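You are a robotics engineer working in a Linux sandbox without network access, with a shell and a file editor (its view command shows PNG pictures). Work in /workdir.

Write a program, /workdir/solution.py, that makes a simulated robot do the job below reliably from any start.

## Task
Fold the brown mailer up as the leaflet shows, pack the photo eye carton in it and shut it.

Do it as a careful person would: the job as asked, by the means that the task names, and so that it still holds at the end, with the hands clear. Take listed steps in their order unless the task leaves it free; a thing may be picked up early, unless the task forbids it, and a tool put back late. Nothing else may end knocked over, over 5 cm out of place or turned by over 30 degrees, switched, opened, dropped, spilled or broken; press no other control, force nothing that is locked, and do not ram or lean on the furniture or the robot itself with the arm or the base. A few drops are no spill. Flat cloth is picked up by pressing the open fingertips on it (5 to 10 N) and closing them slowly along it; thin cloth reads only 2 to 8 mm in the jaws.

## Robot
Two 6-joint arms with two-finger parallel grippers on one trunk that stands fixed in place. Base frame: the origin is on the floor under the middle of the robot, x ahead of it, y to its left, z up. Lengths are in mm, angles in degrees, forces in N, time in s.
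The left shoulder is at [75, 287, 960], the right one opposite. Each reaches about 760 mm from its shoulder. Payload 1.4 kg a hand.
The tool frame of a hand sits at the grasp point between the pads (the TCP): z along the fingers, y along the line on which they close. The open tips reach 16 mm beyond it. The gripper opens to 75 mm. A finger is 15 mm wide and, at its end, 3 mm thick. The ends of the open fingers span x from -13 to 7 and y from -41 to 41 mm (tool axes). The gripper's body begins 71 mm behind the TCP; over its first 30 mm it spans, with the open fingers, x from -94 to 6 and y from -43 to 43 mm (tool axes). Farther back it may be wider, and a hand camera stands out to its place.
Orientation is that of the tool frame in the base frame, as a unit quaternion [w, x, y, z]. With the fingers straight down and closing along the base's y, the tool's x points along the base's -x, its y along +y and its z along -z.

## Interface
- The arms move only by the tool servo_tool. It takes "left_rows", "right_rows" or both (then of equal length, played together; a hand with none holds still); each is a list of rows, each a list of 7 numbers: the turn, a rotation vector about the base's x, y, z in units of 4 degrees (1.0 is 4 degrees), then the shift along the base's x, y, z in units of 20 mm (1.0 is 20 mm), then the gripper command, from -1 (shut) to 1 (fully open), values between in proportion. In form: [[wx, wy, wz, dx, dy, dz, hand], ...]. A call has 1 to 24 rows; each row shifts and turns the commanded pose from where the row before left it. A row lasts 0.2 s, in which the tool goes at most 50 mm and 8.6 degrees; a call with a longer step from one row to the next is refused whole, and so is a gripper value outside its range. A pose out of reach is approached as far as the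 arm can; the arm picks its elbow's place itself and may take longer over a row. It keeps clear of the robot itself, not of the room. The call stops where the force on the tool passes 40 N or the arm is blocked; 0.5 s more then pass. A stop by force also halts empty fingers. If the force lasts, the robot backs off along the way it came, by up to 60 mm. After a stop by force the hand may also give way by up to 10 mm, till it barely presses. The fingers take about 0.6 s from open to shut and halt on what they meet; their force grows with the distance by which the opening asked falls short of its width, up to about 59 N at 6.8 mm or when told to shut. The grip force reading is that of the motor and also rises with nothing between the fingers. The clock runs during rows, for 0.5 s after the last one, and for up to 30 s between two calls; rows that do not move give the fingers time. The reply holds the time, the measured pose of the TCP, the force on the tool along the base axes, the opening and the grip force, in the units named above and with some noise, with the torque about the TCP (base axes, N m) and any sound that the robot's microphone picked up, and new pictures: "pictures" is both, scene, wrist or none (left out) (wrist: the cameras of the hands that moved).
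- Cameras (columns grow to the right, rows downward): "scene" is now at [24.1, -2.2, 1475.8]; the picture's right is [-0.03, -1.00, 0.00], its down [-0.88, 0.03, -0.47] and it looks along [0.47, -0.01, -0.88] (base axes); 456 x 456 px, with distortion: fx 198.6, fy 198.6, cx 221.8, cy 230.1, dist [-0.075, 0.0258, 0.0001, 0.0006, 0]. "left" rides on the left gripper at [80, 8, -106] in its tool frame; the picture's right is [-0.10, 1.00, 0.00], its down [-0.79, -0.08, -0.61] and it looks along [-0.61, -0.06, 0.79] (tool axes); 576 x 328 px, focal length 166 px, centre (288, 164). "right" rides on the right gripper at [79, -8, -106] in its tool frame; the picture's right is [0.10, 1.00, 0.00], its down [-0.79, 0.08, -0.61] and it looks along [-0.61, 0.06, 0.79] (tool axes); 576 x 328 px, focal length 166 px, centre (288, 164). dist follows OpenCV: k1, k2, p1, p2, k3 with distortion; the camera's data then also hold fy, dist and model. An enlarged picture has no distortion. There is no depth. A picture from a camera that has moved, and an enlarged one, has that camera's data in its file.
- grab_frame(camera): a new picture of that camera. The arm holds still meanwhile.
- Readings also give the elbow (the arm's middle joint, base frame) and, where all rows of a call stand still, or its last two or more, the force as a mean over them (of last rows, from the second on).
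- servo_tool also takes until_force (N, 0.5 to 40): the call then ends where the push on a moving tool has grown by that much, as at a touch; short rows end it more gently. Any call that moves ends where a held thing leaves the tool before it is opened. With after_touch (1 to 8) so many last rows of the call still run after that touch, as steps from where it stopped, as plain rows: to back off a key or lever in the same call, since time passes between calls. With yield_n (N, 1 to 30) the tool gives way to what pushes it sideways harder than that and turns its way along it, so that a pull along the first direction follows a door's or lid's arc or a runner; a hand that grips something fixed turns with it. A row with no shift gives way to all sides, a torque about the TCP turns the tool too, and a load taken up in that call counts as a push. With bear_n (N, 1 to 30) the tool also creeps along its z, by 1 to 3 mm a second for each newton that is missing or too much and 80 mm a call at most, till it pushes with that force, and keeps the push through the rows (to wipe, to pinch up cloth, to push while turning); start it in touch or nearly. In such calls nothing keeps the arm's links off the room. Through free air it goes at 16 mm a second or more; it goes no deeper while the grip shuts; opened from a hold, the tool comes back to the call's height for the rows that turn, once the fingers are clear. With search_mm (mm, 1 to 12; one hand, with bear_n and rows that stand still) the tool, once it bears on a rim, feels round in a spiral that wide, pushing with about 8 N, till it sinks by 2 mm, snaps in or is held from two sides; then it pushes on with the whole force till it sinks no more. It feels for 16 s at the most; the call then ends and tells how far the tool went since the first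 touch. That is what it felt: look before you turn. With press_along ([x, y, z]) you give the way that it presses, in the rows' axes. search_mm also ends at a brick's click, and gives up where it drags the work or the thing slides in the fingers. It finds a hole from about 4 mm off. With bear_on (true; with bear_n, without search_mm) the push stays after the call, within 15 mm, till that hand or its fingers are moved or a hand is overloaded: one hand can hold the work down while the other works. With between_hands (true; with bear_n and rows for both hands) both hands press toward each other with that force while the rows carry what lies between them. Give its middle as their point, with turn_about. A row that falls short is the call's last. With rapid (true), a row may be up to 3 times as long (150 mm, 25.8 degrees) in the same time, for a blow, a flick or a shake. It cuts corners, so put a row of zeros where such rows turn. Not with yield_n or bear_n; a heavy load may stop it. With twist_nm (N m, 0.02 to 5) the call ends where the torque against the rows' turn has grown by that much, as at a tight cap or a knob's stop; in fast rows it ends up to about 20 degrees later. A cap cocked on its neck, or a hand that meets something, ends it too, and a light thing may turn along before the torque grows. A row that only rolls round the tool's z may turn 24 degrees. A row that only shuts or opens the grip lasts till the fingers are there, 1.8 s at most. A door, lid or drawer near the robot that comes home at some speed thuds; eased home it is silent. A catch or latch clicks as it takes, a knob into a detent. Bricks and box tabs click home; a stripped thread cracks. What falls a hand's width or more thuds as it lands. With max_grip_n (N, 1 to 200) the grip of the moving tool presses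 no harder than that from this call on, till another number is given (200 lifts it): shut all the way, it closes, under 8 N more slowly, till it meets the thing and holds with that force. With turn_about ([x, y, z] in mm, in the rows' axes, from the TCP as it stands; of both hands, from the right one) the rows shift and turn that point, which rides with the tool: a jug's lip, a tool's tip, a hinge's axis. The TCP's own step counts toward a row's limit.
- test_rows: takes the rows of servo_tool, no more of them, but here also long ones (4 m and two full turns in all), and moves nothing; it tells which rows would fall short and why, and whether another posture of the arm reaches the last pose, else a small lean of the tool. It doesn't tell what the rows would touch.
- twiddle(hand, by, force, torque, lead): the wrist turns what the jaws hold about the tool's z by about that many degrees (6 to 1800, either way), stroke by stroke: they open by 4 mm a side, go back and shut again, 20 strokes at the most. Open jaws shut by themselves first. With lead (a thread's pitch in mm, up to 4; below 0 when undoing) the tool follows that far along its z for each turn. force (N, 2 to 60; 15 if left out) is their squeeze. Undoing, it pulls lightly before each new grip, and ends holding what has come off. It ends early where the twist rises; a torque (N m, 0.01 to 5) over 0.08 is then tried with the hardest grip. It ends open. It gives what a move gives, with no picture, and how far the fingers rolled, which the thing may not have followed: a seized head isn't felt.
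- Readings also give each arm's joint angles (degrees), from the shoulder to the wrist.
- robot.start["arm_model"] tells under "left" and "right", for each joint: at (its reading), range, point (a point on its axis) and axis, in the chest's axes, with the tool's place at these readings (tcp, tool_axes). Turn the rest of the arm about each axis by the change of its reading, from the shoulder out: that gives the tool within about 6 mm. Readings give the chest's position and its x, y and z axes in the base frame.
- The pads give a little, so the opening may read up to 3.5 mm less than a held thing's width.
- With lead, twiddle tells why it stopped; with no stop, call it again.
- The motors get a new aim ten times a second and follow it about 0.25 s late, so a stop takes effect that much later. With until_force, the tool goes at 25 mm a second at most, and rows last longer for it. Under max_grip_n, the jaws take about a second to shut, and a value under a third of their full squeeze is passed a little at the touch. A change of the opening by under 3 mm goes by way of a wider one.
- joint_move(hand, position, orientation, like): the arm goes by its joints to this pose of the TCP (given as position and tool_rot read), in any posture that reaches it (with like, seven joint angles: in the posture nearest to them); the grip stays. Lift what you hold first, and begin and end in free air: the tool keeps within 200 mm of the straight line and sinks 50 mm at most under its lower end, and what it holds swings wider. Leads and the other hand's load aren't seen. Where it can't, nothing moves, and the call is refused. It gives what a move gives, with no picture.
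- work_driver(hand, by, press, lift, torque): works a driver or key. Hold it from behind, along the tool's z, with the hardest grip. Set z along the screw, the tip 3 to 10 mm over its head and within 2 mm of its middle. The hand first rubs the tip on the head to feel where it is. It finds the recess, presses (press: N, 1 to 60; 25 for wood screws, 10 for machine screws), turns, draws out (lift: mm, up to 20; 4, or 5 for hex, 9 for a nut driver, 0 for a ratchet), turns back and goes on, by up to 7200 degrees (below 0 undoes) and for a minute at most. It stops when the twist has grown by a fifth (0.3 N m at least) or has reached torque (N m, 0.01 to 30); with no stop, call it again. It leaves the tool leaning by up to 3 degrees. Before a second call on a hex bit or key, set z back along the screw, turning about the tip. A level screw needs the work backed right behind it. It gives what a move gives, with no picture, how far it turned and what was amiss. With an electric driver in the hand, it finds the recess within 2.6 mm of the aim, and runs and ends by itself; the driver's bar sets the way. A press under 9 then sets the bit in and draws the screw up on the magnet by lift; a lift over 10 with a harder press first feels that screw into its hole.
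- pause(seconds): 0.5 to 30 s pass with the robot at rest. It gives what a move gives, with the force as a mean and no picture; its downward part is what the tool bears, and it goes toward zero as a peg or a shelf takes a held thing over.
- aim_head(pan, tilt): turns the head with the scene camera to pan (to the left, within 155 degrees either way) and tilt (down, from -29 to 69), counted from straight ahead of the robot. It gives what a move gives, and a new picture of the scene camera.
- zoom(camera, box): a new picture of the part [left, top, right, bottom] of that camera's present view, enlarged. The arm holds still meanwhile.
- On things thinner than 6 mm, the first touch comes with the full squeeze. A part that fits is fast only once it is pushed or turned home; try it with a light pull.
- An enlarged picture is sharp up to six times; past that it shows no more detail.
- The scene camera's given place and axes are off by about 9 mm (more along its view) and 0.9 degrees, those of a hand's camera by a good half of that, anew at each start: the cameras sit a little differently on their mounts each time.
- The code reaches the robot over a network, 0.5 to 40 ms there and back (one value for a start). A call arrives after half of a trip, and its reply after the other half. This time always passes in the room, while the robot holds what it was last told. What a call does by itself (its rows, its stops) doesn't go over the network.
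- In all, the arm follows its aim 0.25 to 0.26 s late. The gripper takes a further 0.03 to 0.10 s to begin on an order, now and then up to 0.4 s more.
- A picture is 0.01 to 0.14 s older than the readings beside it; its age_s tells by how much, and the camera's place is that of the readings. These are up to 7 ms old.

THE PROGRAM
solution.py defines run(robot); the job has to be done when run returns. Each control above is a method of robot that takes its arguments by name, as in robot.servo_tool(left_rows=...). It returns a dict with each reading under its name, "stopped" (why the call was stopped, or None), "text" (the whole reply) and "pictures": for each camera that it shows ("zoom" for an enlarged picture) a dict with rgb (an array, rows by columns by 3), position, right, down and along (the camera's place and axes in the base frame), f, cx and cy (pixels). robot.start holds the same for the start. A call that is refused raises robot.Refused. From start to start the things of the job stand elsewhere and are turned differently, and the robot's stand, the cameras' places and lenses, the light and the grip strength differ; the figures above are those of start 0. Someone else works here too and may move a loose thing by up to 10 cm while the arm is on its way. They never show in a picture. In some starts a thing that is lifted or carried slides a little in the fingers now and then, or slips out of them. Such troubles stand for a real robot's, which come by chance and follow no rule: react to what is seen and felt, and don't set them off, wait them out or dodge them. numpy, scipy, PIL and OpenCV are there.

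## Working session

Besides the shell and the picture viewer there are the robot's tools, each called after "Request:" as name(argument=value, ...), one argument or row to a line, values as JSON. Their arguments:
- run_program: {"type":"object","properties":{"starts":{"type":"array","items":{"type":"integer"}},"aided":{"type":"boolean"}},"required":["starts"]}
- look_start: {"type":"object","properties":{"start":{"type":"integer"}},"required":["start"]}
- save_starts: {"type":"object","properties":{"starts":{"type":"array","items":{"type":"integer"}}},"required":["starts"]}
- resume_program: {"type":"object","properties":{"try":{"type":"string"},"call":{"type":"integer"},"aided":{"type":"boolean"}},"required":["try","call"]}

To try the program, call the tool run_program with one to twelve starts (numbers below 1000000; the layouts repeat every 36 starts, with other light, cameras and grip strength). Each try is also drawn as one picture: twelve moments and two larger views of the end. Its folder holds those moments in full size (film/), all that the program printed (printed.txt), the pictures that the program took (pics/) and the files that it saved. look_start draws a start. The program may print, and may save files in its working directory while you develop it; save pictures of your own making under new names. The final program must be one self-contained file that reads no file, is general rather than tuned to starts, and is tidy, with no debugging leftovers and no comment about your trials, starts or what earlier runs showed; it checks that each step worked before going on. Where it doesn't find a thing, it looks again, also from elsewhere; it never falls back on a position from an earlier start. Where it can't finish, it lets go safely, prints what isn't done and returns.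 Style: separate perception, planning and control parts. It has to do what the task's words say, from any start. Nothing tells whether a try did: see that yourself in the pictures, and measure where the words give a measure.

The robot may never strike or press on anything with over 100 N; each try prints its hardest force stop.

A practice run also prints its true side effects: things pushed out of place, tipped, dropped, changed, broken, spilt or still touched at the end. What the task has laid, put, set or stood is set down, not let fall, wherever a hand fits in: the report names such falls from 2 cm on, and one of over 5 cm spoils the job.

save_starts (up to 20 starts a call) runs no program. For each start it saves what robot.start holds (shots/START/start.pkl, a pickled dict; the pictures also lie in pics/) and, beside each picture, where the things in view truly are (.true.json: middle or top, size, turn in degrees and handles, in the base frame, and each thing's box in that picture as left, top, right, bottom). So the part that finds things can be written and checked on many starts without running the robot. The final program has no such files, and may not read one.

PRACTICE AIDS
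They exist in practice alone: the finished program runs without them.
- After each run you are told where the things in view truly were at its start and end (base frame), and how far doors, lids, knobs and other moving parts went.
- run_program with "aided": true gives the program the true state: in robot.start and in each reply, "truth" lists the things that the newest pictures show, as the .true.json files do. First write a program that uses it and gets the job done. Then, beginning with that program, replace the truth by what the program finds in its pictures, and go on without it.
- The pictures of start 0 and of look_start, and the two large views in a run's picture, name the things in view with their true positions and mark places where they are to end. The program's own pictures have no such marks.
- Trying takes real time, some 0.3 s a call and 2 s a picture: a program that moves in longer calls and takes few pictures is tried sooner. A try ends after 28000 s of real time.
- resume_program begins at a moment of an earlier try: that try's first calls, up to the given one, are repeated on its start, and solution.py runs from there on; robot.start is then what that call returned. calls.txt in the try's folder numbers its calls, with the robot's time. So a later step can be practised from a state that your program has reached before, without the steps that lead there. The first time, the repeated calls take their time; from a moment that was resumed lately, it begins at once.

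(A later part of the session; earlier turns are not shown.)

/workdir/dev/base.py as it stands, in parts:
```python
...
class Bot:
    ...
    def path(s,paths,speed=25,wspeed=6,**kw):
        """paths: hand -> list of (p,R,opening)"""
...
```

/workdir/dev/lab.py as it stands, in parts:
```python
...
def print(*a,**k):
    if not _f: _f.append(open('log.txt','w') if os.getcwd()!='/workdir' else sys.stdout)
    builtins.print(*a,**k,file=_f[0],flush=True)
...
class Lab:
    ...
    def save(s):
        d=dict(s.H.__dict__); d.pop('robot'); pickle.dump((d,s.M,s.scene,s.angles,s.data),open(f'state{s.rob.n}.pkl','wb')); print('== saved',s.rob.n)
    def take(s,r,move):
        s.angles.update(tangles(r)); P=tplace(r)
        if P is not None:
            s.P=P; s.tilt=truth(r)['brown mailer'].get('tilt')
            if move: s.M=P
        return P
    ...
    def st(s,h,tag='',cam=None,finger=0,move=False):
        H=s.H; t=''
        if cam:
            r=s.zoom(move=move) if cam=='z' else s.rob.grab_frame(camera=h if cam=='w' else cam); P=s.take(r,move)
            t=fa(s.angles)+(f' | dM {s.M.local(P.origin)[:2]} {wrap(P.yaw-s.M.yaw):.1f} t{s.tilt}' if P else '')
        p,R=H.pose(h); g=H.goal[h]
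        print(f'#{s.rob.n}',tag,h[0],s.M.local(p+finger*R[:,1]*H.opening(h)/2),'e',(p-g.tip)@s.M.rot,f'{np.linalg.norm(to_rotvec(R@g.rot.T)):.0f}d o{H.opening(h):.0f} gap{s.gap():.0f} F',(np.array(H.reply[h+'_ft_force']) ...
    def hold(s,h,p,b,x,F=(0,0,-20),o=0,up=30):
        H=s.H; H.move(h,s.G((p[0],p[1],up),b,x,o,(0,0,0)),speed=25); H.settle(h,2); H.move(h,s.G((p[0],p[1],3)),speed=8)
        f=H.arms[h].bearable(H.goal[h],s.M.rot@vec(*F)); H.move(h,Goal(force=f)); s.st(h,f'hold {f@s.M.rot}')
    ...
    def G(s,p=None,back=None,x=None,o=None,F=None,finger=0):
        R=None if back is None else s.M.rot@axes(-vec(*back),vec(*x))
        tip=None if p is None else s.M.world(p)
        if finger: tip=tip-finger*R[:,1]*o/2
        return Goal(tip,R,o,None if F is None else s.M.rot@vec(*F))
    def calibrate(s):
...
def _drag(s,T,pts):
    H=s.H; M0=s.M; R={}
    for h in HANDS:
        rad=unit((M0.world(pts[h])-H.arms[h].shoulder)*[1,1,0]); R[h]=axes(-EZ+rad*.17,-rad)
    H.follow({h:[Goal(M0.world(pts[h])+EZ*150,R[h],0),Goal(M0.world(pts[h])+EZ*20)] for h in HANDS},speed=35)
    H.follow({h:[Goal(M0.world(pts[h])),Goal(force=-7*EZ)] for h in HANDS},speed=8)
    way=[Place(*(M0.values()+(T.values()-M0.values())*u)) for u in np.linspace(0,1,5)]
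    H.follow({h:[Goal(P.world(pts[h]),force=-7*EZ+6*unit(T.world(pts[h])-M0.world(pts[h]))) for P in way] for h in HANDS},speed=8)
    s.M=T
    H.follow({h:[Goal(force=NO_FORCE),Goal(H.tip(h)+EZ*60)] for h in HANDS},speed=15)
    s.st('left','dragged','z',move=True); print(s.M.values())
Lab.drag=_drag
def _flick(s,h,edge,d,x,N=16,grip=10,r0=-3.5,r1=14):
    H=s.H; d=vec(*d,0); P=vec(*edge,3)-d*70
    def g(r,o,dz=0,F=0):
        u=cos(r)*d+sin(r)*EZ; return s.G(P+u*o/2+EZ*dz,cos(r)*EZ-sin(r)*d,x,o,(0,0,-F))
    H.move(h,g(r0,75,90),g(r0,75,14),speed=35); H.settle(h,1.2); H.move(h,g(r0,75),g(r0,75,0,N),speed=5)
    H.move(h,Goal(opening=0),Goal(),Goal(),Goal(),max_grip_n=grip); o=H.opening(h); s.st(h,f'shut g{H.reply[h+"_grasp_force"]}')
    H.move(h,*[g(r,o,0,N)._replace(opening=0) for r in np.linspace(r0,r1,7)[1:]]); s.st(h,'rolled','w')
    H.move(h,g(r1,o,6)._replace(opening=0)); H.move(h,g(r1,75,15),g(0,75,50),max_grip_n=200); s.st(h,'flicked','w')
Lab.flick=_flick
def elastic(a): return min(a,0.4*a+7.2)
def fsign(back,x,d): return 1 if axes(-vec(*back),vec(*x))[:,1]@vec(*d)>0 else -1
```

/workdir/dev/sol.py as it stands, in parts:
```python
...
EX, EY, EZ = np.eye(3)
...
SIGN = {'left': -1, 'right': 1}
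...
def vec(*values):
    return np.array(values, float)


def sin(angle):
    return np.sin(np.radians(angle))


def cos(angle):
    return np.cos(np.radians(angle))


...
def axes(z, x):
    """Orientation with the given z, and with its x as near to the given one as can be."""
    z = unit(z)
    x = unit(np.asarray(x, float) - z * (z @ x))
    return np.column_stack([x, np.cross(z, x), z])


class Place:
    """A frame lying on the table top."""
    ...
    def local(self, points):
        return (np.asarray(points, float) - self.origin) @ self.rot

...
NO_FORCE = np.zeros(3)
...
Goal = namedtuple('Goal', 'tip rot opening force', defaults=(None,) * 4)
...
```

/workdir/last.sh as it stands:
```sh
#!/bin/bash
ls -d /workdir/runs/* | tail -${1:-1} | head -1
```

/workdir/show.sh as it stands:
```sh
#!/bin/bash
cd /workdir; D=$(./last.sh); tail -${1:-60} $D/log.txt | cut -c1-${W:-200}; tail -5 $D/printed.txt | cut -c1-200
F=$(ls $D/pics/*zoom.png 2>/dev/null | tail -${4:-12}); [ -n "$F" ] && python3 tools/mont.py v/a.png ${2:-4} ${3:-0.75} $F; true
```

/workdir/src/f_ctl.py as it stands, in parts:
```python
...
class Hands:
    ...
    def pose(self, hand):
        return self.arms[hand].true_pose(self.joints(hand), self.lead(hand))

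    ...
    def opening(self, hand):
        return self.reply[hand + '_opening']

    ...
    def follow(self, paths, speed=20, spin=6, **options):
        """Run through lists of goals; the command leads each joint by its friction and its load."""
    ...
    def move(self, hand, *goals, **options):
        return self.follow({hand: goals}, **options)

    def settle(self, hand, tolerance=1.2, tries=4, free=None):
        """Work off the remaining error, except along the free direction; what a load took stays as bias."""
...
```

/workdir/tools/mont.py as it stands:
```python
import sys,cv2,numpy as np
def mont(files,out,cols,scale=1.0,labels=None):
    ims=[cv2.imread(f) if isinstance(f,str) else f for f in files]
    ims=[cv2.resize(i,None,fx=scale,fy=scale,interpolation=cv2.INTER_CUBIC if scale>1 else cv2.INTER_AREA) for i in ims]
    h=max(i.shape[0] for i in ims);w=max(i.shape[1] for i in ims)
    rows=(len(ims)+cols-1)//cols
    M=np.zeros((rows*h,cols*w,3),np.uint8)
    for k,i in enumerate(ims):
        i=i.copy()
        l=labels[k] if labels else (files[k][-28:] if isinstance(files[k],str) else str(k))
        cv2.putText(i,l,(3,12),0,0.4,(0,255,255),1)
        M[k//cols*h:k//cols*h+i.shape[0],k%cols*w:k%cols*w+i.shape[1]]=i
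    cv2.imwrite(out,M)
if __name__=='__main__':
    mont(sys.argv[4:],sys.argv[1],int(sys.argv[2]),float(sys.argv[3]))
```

```bash
cd /workdir && python3 - <<'E'
import re
s=open('dev/lab.py').read()
s=s.replace("R[h]=axes(-EZ+rad*.17,-rad)\n    H.follow({h:[Goal(M0","R[h]=axes(-EZ+rad*.17,-SIGN[h]*EY)\n    H.follow({h:[Goal(M0")
s=s.replace("def _flick(s,h,edge,d,x,N=16,grip=10,r0=-3.5,r1=14):","def _flick(s,h,edge,d,x,N=18,grip=8,r0=-1.8,r1=15):")
s=s.replace("""    H.move(h,Goal(opening=0),Goal(),Goal(),Goal(),max_grip_n=grip); o=H.opening(h); s.st(h,f'shut g{H.reply[h+"_grasp_force"]}')
""","""    for k in range(6):
        H.move(h,Goal(opening=0),Goal(),max_grip_n=grip); o=H.opening(h); gf=H.reply[h+"_grasp_force"]; s.st(h,f'shut g{gf}')
        if gf>grip*.7: break
""")
open('dev/lab.py','w').write(s)
E
cat > solution.py <<'E'
import sys; sys.path.insert(0,'/workdir/dev')
from lab import *
def run(robot):
    L=Lab(robot); H=L.H; G=L.G
    L.drag(Place(360,45,-55),{'left':vec(-110,30,3),'right':vec(115,15,3)})
    L.calibrate(); L.save()
    for k in range(3):
        L.flick('left',(-45,-109.3),(0,-1),(-1,0,0))
        if L.angles['front']>3.5: break
    L.hold('left',(-72,32),(-.36,.18,1),(-1,0,0),(0,-1,-18)); L.save()
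    h='right'; x=(-1,0,0)
    def g(y,z,F=(0,0,0),o=55,lean=0):
        b=(sin(lean),-sin(18),cos(18)); return G((62,y,z),b,x,o,F,finger=fsign(b,x,(0,-1,0)))
    fs=fsign((0,0,1),x,(0,-1,0))
    def arc(a,r):
        f=2.9*elastic(a)/r+.5
        return g(-56.5-r*cos(a)-1.5*sin(a),1.5+r*sin(a)-1.5*cos(a),(0,f*sin(a)+(4 if a<30 else 0),f*cos(a)),lean=min(a/6,18))
    H.move(h,g(-120,100),g(-120,16),speed=35); H.settle(h,1.5); H.move(h,g(-120,-.5,(0,0,-1)),speed=6); L.st(h,'down',None,fs)
    H.move(h,g(-108,-.5,(0,4,-1)),speed=4); L.st(h,'in','w',fs)
    H.move(h,arc(15,51),arc(28,48),arc(40,44),speed=5); L.st(h,'40','z',fs)
    if L.angles['front']<15: return
    H.move(h,arc(55,40),arc(70,40),arc(85,40),arc(100,40),speed=8); L.st(h,'100','z',fs)
    H.move(h,arc(115,41),arc(130,42),arc(145,42),arc(155,42),speed=8); L.st(h,'155','z',fs)
    H.settle(h,2); L.st(h,'155','w',fs)
    H.move(h,arc(130,42),arc(100,44),g(-75,75),g(-60,110),speed=12); L.st(h,'off','z',fs); L.save()
E
```

```text
(no output)
```

Request:
run_program(
  starts=[14],
  aided=true,
)

```text
start 14: the program ran to its end; ended at 132 s after 99 calls; force stops 0; side effects: mailer is still touched; picture: runs/037_start14/film.png
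truly, at the start (base frame, mm): brown mailer middle [382.0, 86.0, 731.0], turned -81.0 degrees; photo eye carton middle [549.0, -175.0, 743.0], turned 117.0 degrees; brown mailer inside top [386.0, 86.0, 733.0], turned -81.0 degrees; brown mailer left front ear middle [283.0, 185.0, 731.0], turned to -0.0 degrees (shut 90.0, open 0.0); brown mailer front wall middle [301.0, 72.0, 731.0], turned to 0.0 degrees (shut 90.0, open 0.0); brown mailer left outer wall middle [363.0, 204.0, 731.0], turned to -0.0 degrees (shut 90.0, open 0.0); brown mailer left wall top middle [358.0, 233.0, 731.0], turned to 0.0 degrees (shut 90.0, open 0.0); brown mailer left inner wall middle [353.0, 262.0, 731.0], turned to 0.0 degrees (shut 90.0, open 0.0); brown mailer left back ear middle [444.0, 212.0, 731.0], turned to 0.0 degrees (shut 90.0, open 0.0); brown mailer back wall middle [465.0, 99.0, 731.0], turned to -0.0 degrees (shut 90.0, open 0.0); brown mailer right front ear middle [321.0, -41.0, 731.0], turned to -0.0 degrees (shut 90.0, open 0.0); brown mailer right outer wall middle [402.0, -33.0, 731.0], turned to -0.0 degrees (shut 90.0, open 0.0); brown mailer left lid wing middle [529.0, 212.0, 731.0], turned to 0.0 degrees (shut 90.0, open 0.0); brown mailer right wall top middle [407.0, -62.0, 731.0], turned to 0.0 degrees (shut 90.0, open 0.0); brown mailer right back ear middle [482.0, -14.0, 731.0], turned to 0.0 degrees (shut 90.0, open 0.0); brown mailer lid middle [545.0, 112.0, 731.0], turned to -0.0 degrees (shut 90.0, open 0.0)
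truly, at the end (base frame, mm): brown mailer middle [356.0, 42.0, 731.0], turned -61.0 degrees; photo eye carton middle [549.0, -175.0, 743.0], turned 117.0 degrees; brown mailer inside top [360.0, 43.0, 733.0], turned -61.0 degrees; brown mailer left back ear middle [373.0, 181.0, 732.0], turned to 0.2 degrees (shut 90.0, open 0.0); brown mailer left outer wall middle [299.0, 147.0, 732.0], turned to 0.2 degrees (shut 90.0, open 0.0); brown mailer right front ear middle [339.0, -98.0, 732.0], turned to 0.1 degrees (shut 90.0, open 0.0); brown mailer left wall top middle [285.0, 173.0, 732.0], turned to 0.2 degrees (shut 90.0, open 0.0); brown mailer back wall middle [430.0, 81.0, 731.0], turned to 0.0 degrees (shut 90.0, open 0.0); brown mailer front wall middle [284.0, 2.0, 732.0], turned to 0.1 degrees (shut 90.0, open 0.0); brown mailer right outer wall middle [414.0, -64.0, 732.0], turned to 0.0 degrees (shut 90.0, open 0.0); brown mailer left inner wall middle [271.0, 199.0, 732.0], turned to -0.0 degrees (shut 90.0, open 0.0); brown mailer right wall top middle [428.0, -90.0, 732.0], turned to 0.2 degrees (shut 90.0, open 0.0); brown mailer left lid wing middle [454.0, 210.0, 732.0], turned to 0.0 degrees (shut 90.0, open 0.0); brown mailer left front ear middle [230.0, 103.0, 732.0], turned to 0.3 degrees (shut 90.0, open 0.0); brown mailer right inner wall middle [442.0, -116.0, 732.0], turned to -0.0 degrees (shut 90.0, open 0.0); brown mailer lid middle [501.0, 120.0, 732.0], turned to 0.0 degrees (shut 90.0, open 0.0)
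truly, parts that move: brown mailer left front ear turns from 90 (shut) to 0 (open) degrees: -0 at the start, -0 to 0.3 on the way, 0.3 at the end; brown mailer front wall turns from 90 (shut) to 0 (open) degrees: 0 at the start, 0 to 0.3 on the way, 0.1 at the end; brown mailer left outer wall turns from 90 (shut) to 0 (open) degrees: -0 at the start, -0 to 0.2 on the way, 0.2 at the end; brown mailer left wall top turns from 90 (shut) to 0 (open) degrees: 0 at the start, 0 to 0.2 on the way, 0.2 at the end; brown mailer left inner wall turns from 90 (shut) to 0 (open) degrees: 0 at the start, 0 to 0 on the way, -0 at the end; brown mailer left back ear turns from 90 (shut) to 0 (open) degrees: 0 at the start, 0 to 0.2 on the way, 0.2 at the end; brown mailer back wall turns from 90 (shut) to 0 (open) degrees: -0 at the start, -0 to -0 on the way, 0 at the end; brown mailer right front ear turns from 90 (shut) to 0 (open) degrees: -0 at the start, -0 to 0.1 on the way, 0.1 at the end
```

```bash
cd /workdir && ./show.sh 60 4 0.75 4
```

```text
#5 dragged l [-108.    16.7   65. ] e [ 2.6  3.1 -0.2] 1d o0 gap51 F [-1.  1. -2.]  | dM [0. 0.] 0.0 t0
[362.   45.8 -61.9]
left [ 0.   0.3 -0.3  1.8  0.1 -2.1 -1.  -1.9 -1.6  0.1  0.1  0.3  6.5 -1.2 -4.1 -0.1 -1.  -0. ] 0.7
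right [-0.1  0.1 -0.3 -1.3 -0.7 -2.7  1.6  0.2  8.1  0.3 -0.1 -0.3 -5.2  2.4  1.1 -0.  -0.7 -0.3] 0.5
== saved 46
#53 shut g8.3 l [-45.8 -77.5  -0. ] e [-0.8 -0.7 -1.8] 1d o69 gap313 F [ 1. -1. 14.] 
#55 rolled l [-46.  -68.7   7.3] e [-1.   3.8 -4.6] 1d o52 gap358 F [-2. -2. 17.]  | dM [ 0.3 -2. ] 0.1 t0
#58 flicked l [-44.3 -81.9  51.4] e [ 0.7 -5.1 -1.6] 2d o75 gap306 F [ 5.  2. -1.]  | dM [ 0.3 -4.3] 0.1 t0
#65 shut g19.8 l [-45.8 -78.5   0.2] e [-0.8 -1.8 -1.6] 0d o68 gap313 F [ 2. -3. 21.] 
#67 rolled l [-45.6 -69.1   6. ] e [-0.6  3.2 -5.9] 1d o37 gap358 F [-2. -2. 16.]  | dM [ 0.9 -1.4] -0.0 t0
#70 flicked l [-43.  -81.9  52.8] e [ 2.  -5.1 -0.2] 2d o75 gap305 F [ 4.  1. -2.]  | dM [ 1.  -3.3] 0.1 t0
#77 shut g7.4 l [-49.  -77.7   0. ] e [-4.  -0.9 -1.8] 1d o73 gap313 F [ 1.  0. 16.] 
#79 rolled l [-49.2 -69.4   7.8] e [-4.2  5.1 -4.7] 2d o57 gap356 F [-1. -4. 15.]  | dM [ 0.9 -4.4] 0.3 t0
#82 flicked l [-47.  -81.1  52.7] e [-2.  -4.3 -0.3] 2d o75 gap308 F [ 4.  3. -1.]  | dM [ 0.7 -6.8] 0.5 t0
#89 hold [  0.  -1. -18.] l [-73.1  33.5   2.7] e [-1.1  1.5 -0.3] 1d o0 gap446 F [ 2.  1. 17.] 
== saved 89
#95 down r [  62.8 -126.6   -1.9] e [ 0.8 -6.3 -1.9] 1d o55 gap110 F [0. 1. 3.] 
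#97 in r [  62.7 -124.4   -3.5] e [  0.4 -15.8  -4.2] 3d o56 gap106 F [  1. -10.   4.]  | dM [ 0.7 -6.8] 0.5 t0
#99 40 r [ 59.2 -74.2  37.4] e [-2.4 16.4 10.5] 4d o55 gap88 F [-1. -5.  1.]  | dM [ 0.7 -6.8] 0.5 t0
```

View /workdir/v/a.png

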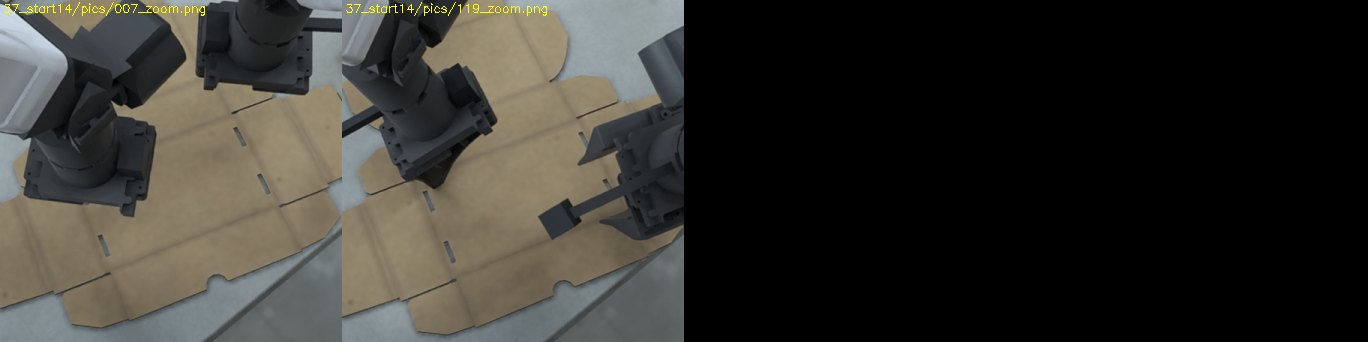

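```bash
cd /workdir && cat > solution.py <<'E'
import sys; sys.path.insert(0,'/workdir/dev')
from lab import *
def run(robot):
    L=Lab(robot,'037',46); H=L.H; G=L.G; h='left'; x=(-1,0,0)
    for N,grip,r0,steps in((18,8,-1.8,12),(18,14,-1.8,12),(18,14,-3,12),(18,14,-3,3),(18,20,-2.3,3),(12,8,-3,12),(12,14,-2.3,12),(24,14,-2.3,12),(24,20,-3,3)):
        d=vec(0,-1,0); P=vec(-45,-109.3,3)-d*71
        def g(r,o,dz=0,F=0):
            u=cos(r)*d+sin(r)*EZ; return G(P+u*o/2+EZ*dz,cos(r)*EZ-sin(r)*d,x,o,(0,0,-F))
        def st(pic=True):
            p,R=H.pose(h); o=H.opening(h); u=R[:,1]*np.sign(R[:,1]@L.M.rot@d); gf=H.reply[h+'_grasp_force']
            if pic: L.take(L.rob.grab_frame(camera=h),False)
            return f"[{L.M.local(p+u*o/2)[1:]}{L.M.local(p-u*o/2)[1:]} g{gf:.0f}"+(f" F{L.angles['front']:.0f} dY{L.M.local(L.P.origin)[1]:.1f}]" if pic else ']')
        H.move(h,g(r0,75,50),g(r0,75,12),speed=35,max_grip_n=200); H.settle(h,1.2); H.move(h,g(r0,75),g(r0,75,0,N),speed=5); t=st(0)
        H.move(h,Goal(opening=0),*[Goal()]*9,max_grip_n=grip); t+=st(); o=H.opening(h)
        H.move(h,*[g(r,o,0,N)._replace(opening=0) for r in np.linspace(r0,3.5,steps+1)[1:]]); t+=st()
        print(N,grip,r0,steps,t)
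        H.move(h,g(r0,o,1)._replace(opening=0)); H.move(h,g(r0,o,8)._replace(opening=0));  H.move(h,g(r0,75,20),max_grip_n=200); L.take(L.rob.grab_frame(camera=h),True)
E
```

```text
(no output)
```

Request:
resume_program(
  try="runs/037_start14",
  call=46,
  aided=true,
)

```text
start 14: the program ran to its end; ended at 209 s after 124 calls; force stops 0; side effects: none; picture: runs/038_start14/film.png
truly, at the start (base frame, mm): brown mailer middle [382.0, 86.0, 731.0], turned -81.0 degrees; photo eye carton middle [549.0, -175.0, 743.0], turned 117.0 degrees; brown mailer inside top [386.0, 86.0, 733.0], turned -81.0 degrees; brown mailer left front ear middle [283.0, 185.0, 731.0], turned to -0.0 degrees (shut 90.0, open 0.0); brown mailer front wall middle [301.0, 72.0, 731.0], turned to 0.0 degrees (shut 90.0, open 0.0); brown mailer left outer wall middle [363.0, 204.0, 731.0], turned to -0.0 degrees (shut 90.0, open 0.0); brown mailer left wall top middle [358.0, 233.0, 731.0], turned to 0.0 degrees (shut 90.0, open 0.0); brown mailer left inner wall middle [353.0, 262.0, 731.0], turned to 0.0 degrees (shut 90.0, open 0.0); brown mailer left back ear middle [444.0, 212.0, 731.0], turned to 0.0 degrees (shut 90.0, open 0.0); brown mailer back wall middle [465.0, 99.0, 731.0], turned to -0.0 degrees (shut 90.0, open 0.0); brown mailer right front ear middle [321.0, -41.0, 731.0], turned to -0.0 degrees (shut 90.0, open 0.0); brown mailer right outer wall middle [402.0, -33.0, 731.0], turned to -0.0 degrees (shut 90.0, open 0.0); brown mailer left lid wing middle [529.0, 212.0, 731.0], turned to 0.0 degrees (shut 90.0, open 0.0); brown mailer right wall top middle [407.0, -62.0, 731.0], turned to 0.0 degrees (shut 90.0, open 0.0); brown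 mailer right back ear middle [482.0, -14.0, 731.0], turned to 0.0 degrees (shut 90.0, open 0.0); brown mailer lid middle [545.0, 112.0, 731.0], turned to -0.0 degrees (shut 90.0, open 0.0)
truly, at the end (base frame, mm): brown mailer middle [467.0, 72.0, 732.0], turned -80.0 degrees; photo eye carton middle [549.0, -175.0, 743.0], turned 117.0 degrees; brown mailer inside top [471.0, 73.0, 733.0], turned -80.0 degrees; brown mailer front wall middle [385.0, 58.0, 732.0], turned to 0.5 degrees (shut 90.0, open 0.0); brown mailer left front ear middle [367.0, 171.0, 732.0], turned to 0.2 degrees (shut 90.0, open 0.0); brown mailer left outer wall middle [446.0, 190.0, 732.0], turned to 0.0 degrees (shut 90.0, open 0.0); brown mailer left wall top middle [441.0, 220.0, 732.0], turned to 0.2 degrees (shut 90.0, open 0.0); brown mailer right front ear middle [406.0, -55.0, 732.0], turned to 0.0 degrees (shut 90.0, open 0.0); brown mailer left inner wall middle [436.0, 248.0, 732.0], turned to -0.0 degrees (shut 90.0, open 0.0); brown mailer back wall middle [549.0, 86.0, 732.0], turned to -0.0 degrees (shut 90.0, open 0.0); brown mailer right outer wall middle [488.0, -46.0, 732.0], turned to 0.1 degrees (shut 90.0, open 0.0); brown mailer left back ear middle [528.0, 199.0, 732.0], turned to 0.3 degrees (shut 90.0, open 0.0); brown mailer right wall top middle [493.0, -76.0, 732.0], turned to 0.1 degrees (shut 90.0, open 0.0); brown mailer right back ear middle [567.0, -27.0, 732.0], turned to 0.2 degrees (shut 90.0, open 0.0); brown mailer right inner wall middle [498.0, -105.0, 732.0], turned to -0.0 degrees (shut 90.0, open 0.0); brown mailer lid middle [629.0, 100.0, 731.0], turned to 0.0 degrees (shut 90.0, open 0.0)
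truly, parts that move: brown mailer left front ear turns from 90 (shut) to 0 (open) degrees: -0 at the start, -0 to 0.2 on the way, 0.2 at the end; brown mailer front wall turns from 90 (shut) to 0 (open) degrees: 0 at the start, 0 to 9.3 on the way, 0.5 at the end; brown mailer left outer wall turns from 90 (shut) to 0 (open) degrees: -0 at the start, -0 to 0.3 on the way, 0 at the end; brown mailer left wall top turns from 90 (shut) to 0 (open) degrees: 0 at the start, 0 to 0.2 on the way, 0.2 at the end; brown mailer left inner wall turns from 90 (shut) to 0 (open) degrees: 0 at the start, 0 to 0 on the way, -0 at the end; brown mailer left back ear turns from 90 (shut) to 0 (open) degrees: 0 at the start, 0 to 0.3 on the way, 0.3 at the end; brown mailer back wall turns from 90 (shut) to 0 (open) degrees: -0 at the start, -0 to -0 on the way, -0 at the end; brown mailer right front ear turns from 90 (shut) to 0 (open) degrees: -0 at the start, -0 to -0 on the way, 0 at the end
```

```bash
cd /workdir && ./show.sh
```

```text
18 8 -1.8 12 [[-114.1   -1.4][-39.1   1.1] g0][[-110.7   -1.3][-40.    1.2] g7 F0 dY-0.6][[-110.3    3.7][-39.5   0.9] g6 F6 dY-0.6]
18 14 -1.8 12 [[-113.9   -1.3][-39.1   1.1] g0][[-110.9   -1.4][-41.    0.9] g11 F1 dY-1.1][[-110.3    3.4][-40.8   0.7] g10 F6 dY-1.1]
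18 14 -3 12 [[-115.    -1.4][-40.7   1.7] g0][[-112.1   -1.4][-51.8   0.9] g10 F1 dY-1.8][[-110.6    5.5][-50.5   0.7] g8 F9 dY-1.8]
18 14 -3 3 [[-113.7   -1.4][-39.2   2. ] g0][[-111.    -1.5][-48.1   1. ] g9 F0 dY-1.1][[-109.8    5.1][-47.2   0.5] g15 F8 dY-1.1]
18 20 -2.3 3 [[-115.1   -1.3][-40.5   1.6] g0][[-111.5   -1.3][-47.7   1. ] g16 F1 dY-1.4][[-110.3    5.5][-49.4   0.7] g12 F9 dY-1.2]
12 8 -3 12 [[-113.8   -1.1][-39.6   2.8] g0][[-110.9   -1. ][-47.4   1.6] g6 F1 dY-0.9][[-109.1    5.6][-48.8   1.3] g6 F8 dY0.0]
12 14 -2.3 12 [[-111.5   -0.8][-36.9   2.1] g0][[-106.3    0.4][-55.    1.7] g13 F2 dY2.8][[-100.9    6.3][-53.6   1.7] g10 F8 dY7.2]
24 14 -2.3 12 [[-115.3   -2.2][-40.8   0.3] g0][[-112.6   -2.3][-43.    0.1] g10 F0 dY-1.5][[-111.6    2.7][-42.5  -0.6] g8 F6 dY-1.5]
24 20 -3 3 [[-114.8   -2.5][-40.5   0.7] g0][[-113.    -2.6][-46.7  -0.3] g16 F1 dY-2.2][[-112.3    3. ][-46.6  -0.7] g15 F8 dY-2.2]
```

```bash
cd /workdir
python3 - <<'E'
s=open('dev/lab.py').read()
a=s.index("def _flick"); b=s.index("Lab.flick=_flick")
s=s[:a]+'''def _flick(s,h,edge,d,x,N=18,grip=10,r0=-1.8,r1=26,pic=True):
    H=s.H; d=vec(*d,0); P=vec(*edge,3)-d*71
    def g(r,o,dz=0,F=0):
        u=cos(r)*d+sin(r)*EZ; return s.G(P+u*o/2+EZ*dz,cos(r)*EZ-sin(r)*d,x,o,(0,0,-F))
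    H.move(h,g(r0,75,70),g(r0,75,12),speed=35); H.settle(h,1.2); H.move(h,g(r0,75),g(r0,75,0,N),speed=5)
    H.move(h,Goal(opening=0),*[Goal()]*11,max_grip_n=grip); o=H.opening(h); s.st(h,f'shut g{H.reply[h+"_grasp_force"]}')
    H.move(h,*[g(r,o-r*r/250,0,N)._replace(opening=0) for r in np.linspace(r0,r1,12)[1:]]); s.st(h,f'rolled g{H.reply[h+"_grasp_force"]}','w'); o=H.opening(h)
    H.move(h,g(r1,min(75,o+8),0,8),g(r1,min(75,o+8),0,8),g(r1,min(75,o+8),0,0),g(r1,75,15),g(0,75,60),max_grip_n=200); s.st(h,'flicked','w',move=True)
'''+s[b:]
open('dev/lab.py','w').write(s)
E
cat > solution.py <<'E'
import sys; sys.path.insert(0,'/workdir/dev')
from lab import *
def run(robot):
    L=Lab(robot,'037',46); H=L.H; G=L.G
    L.flick('left',(-45,-109.3),(0,-1),(-1,0,0))
    if L.angles['front']<6: return
    L.hold('left',(-72,32),(-.36,.18,1),(-1,0,0),(0,-1,-18)); L.save()
    h='right'; x=(-1,0,0)
    def g(y,z,F=(0,0,0),o=55,lean=0):
        b=(sin(lean),-sin(25),cos(25)); return G((62,y,z),b,x,o,F,finger=fsign(b,x,(0,-1,0)))
    fs=fsign((0,0,1),x,(0,-1,0))
    def arc(a,r):
        f=2.9*elastic(a)/r+.5
        return g(-56.5-r*cos(a)-1.5*sin(a),1.5+r*sin(a)-1.5*cos(a),(0,f*sin(a)+(3 if a<45 else 0),f*cos(a)),lean=min(a/6,18))
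    H.move(h,g(-120,100),g(-120,16),speed=35); H.move(h,g(-118,4),speed=6); H.settle(h,1); L.st(h,'down',None,fs)
    H.move(h,g(-105,3.5,(0,2,0)),speed=4); L.st(h,'in','w',fs)
    H.move(h,arc(15,48),arc(28,45),arc(40,43),speed=5); L.st(h,'40','z',fs)
    if L.angles['front']<25: return
    H.move(h,arc(55,40),arc(70,40),arc(85,40),arc(100,40),speed=8); L.st(h,'100','z',fs)
    H.move(h,arc(115,41),arc(130,42),arc(145,42),arc(155,42),speed=8); L.st(h,'155','z',fs)
    H.settle(h,2); L.st(h,'155','w',fs)
    H.move(h,arc(130,42),arc(100,44),g(-75,75),g(-60,110),speed=12); L.st(h,'off','z',fs); L.save()
E
```

```text
(no output)
```

Request:
resume_program(
  try="runs/037_start14",
  call=46,
  aided=true,
)

```text
start 14: the program ran to its end; ended at 90 s after 11 calls; force stops 0; side effects: none; picture: runs/039_start14/film.png
truly, at the start (base frame, mm): brown mailer middle [382.0, 86.0, 731.0], turned -81.0 degrees; photo eye carton middle [549.0, -175.0, 743.0], turned 117.0 degrees; brown mailer inside top [386.0, 86.0, 733.0], turned -81.0 degrees; brown mailer left front ear middle [283.0, 185.0, 731.0], turned to -0.0 degrees (shut 90.0, open 0.0); brown mailer front wall middle [301.0, 72.0, 731.0], turned to 0.0 degrees (shut 90.0, open 0.0); brown mailer left outer wall middle [363.0, 204.0, 731.0], turned to -0.0 degrees (shut 90.0, open 0.0); brown mailer left wall top middle [358.0, 233.0, 731.0], turned to 0.0 degrees (shut 90.0, open 0.0); brown mailer left inner wall middle [353.0, 262.0, 731.0], turned to 0.0 degrees (shut 90.0, open 0.0); brown mailer left back ear middle [444.0, 212.0, 731.0], turned to 0.0 degrees (shut 90.0, open 0.0); brown mailer back wall middle [465.0, 99.0, 731.0], turned to -0.0 degrees (shut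 90.0, open 0.0); brown mailer right front ear middle [321.0, -41.0, 731.0], turned to -0.0 degrees (shut 90.0, open 0.0); brown mailer right outer wall middle [402.0, -33.0, 731.0], turned to -0.0 degrees (shut 90.0, open 0.0); brown mailer left lid wing middle [529.0, 212.0, 731.0], turned to 0.0 degrees (shut 90.0, open 0.0); brown mailer right wall top middle [407.0, -62.0, 731.0], turned to 0.0 degrees (shut 90.0, open 0.0); brown mailer right back ear middle [482.0, -14.0, 731.0], turned to 0.0 degrees (shut 90.0, open 0.0); brown mailer lid middle [545.0, 112.0, 731.0], turned to -0.0 degrees (shut 90.0, open 0.0)
truly, at the end (base frame, mm): brown mailer middle [361.0, 45.0, 732.0], turned -62.0 degrees; photo eye carton middle [549.0, -175.0, 743.0], turned 117.0 degrees; brown mailer inside top [365.0, 47.0, 733.0], turned -62.0 degrees; brown mailer front wall middle [288.0, 6.0, 732.0], turned to 0.2 degrees (shut 90.0, open 0.0); brown mailer left front ear middle [235.0, 108.0, 732.0], turned to 0.2 degrees (shut 90.0, open 0.0); brown mailer left outer wall middle [305.0, 151.0, 732.0], turned to 0.2 degrees (shut 90.0, open 0.0); brown mailer left wall top middle [290.0, 177.0, 732.0], turned to 0.2 degrees (shut 90.0, open 0.0); brown mailer left inner wall middle [277.0, 203.0, 732.0], turned to -0.0 degrees (shut 90.0, open 0.0); brown mailer right front ear middle [343.0, -94.0, 732.0], turned to 0.1 degrees (shut 90.0, open 0.0); brown mailer back wall middle [434.0, 84.0, 732.0], turned to -0.0 degrees (shut 90.0, open 0.0); brown mailer left back ear middle [379.0, 185.0, 732.0], turned to 0.2 degrees (shut 90.0, open 0.0); brown mailer right outer wall middle [418.0, -61.0, 732.0], turned to 0.0 degrees (shut 90.0, open 0.0); brown mailer right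 wall top middle [432.0, -87.0, 732.0], turned to 0.2 degrees (shut 90.0, open 0.0); brown mailer right back ear middle [487.0, -17.0, 732.0], turned to 0.0 degrees (shut 90.0, open 0.0); brown mailer right inner wall middle [446.0, -113.0, 732.0], turned to -0.0 degrees (shut 90.0, open 0.0); brown mailer lid middle [506.0, 123.0, 732.0], turned to 0.0 degrees (shut 90.0, open 0.0)
truly, parts that move: brown mailer left front ear turns from 90 (shut) to 0 (open) degrees: -0 at the start, -0 to 0.2 on the way, 0.2 at the end; brown mailer front wall turns from 90 (shut) to 0 (open) degrees: 0 at the start, 0 to 0.2 on the way, 0.2 at the end; brown mailer left outer wall turns from 90 (shut) to 0 (open) degrees: -0 at the start, -0 to 0.2 on the way, 0.2 at the end; brown mailer left wall top turns from 90 (shut) to 0 (open) degrees: 0 at the start, 0 to 0.2 on the way, 0.2 at the end; brown mailer left inner wall turns from 90 (shut) to 0 (open) degrees: 0 at the start, 0 to 0 on the way, -0 at the end; brown mailer left back ear turns from 90 (shut) to 0 (open) degrees: 0 at the start, 0 to 0.2 on the way, 0.2 at the end; brown mailer back wall turns from 90 (shut) to 0 (open) degrees: -0 at the start, -0 to -0 on the way, -0 at the end; brown mailer right front ear turns from 90 (shut) to 0 (open) degrees: -0 at the start, -0 to 0.1 on the way, 0.1 at the end
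```

```bash
cd /workdir && ./show.sh 60 4 0.75 4
```

```text
#53 shut g9.2 l [-45.1 -77.2   0. ] e [-0.1 -1.4 -1.8] 0d o69 gap313 F [-1. -0. 15.] 
#55 rolled g0.1 l [-45.3 -61.    9.8] e [-0.3  7.2 -7.8] 3d o43 gap379 F [-2. -3. 16.]  | dM [ 0.6 -1.5] -0.1 t0
#57 flicked l [-46.3 -77.9  61.9] e [-1.2 -3.3 -1.1] 2d o75 gap308 F [ 5.  1. -2.]  | dM [0. 0.] 0.0 t0
```

View /workdir/v/a.png

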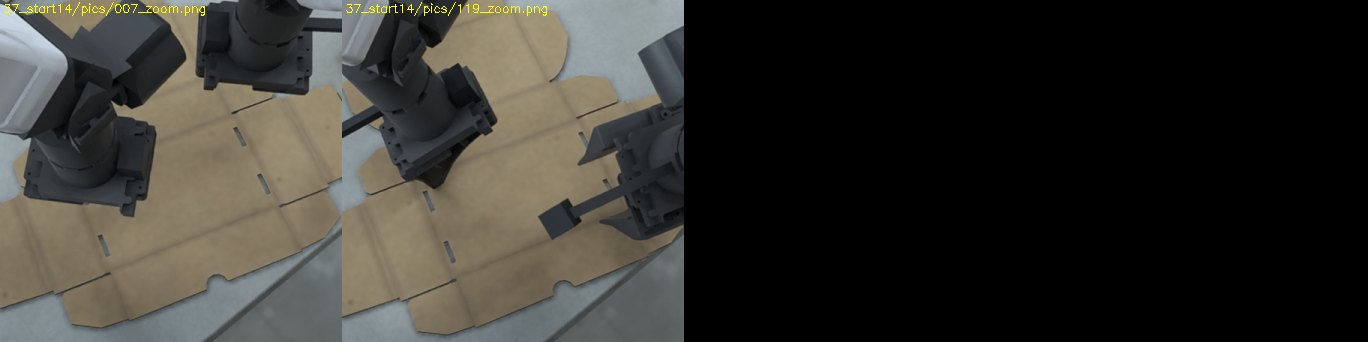

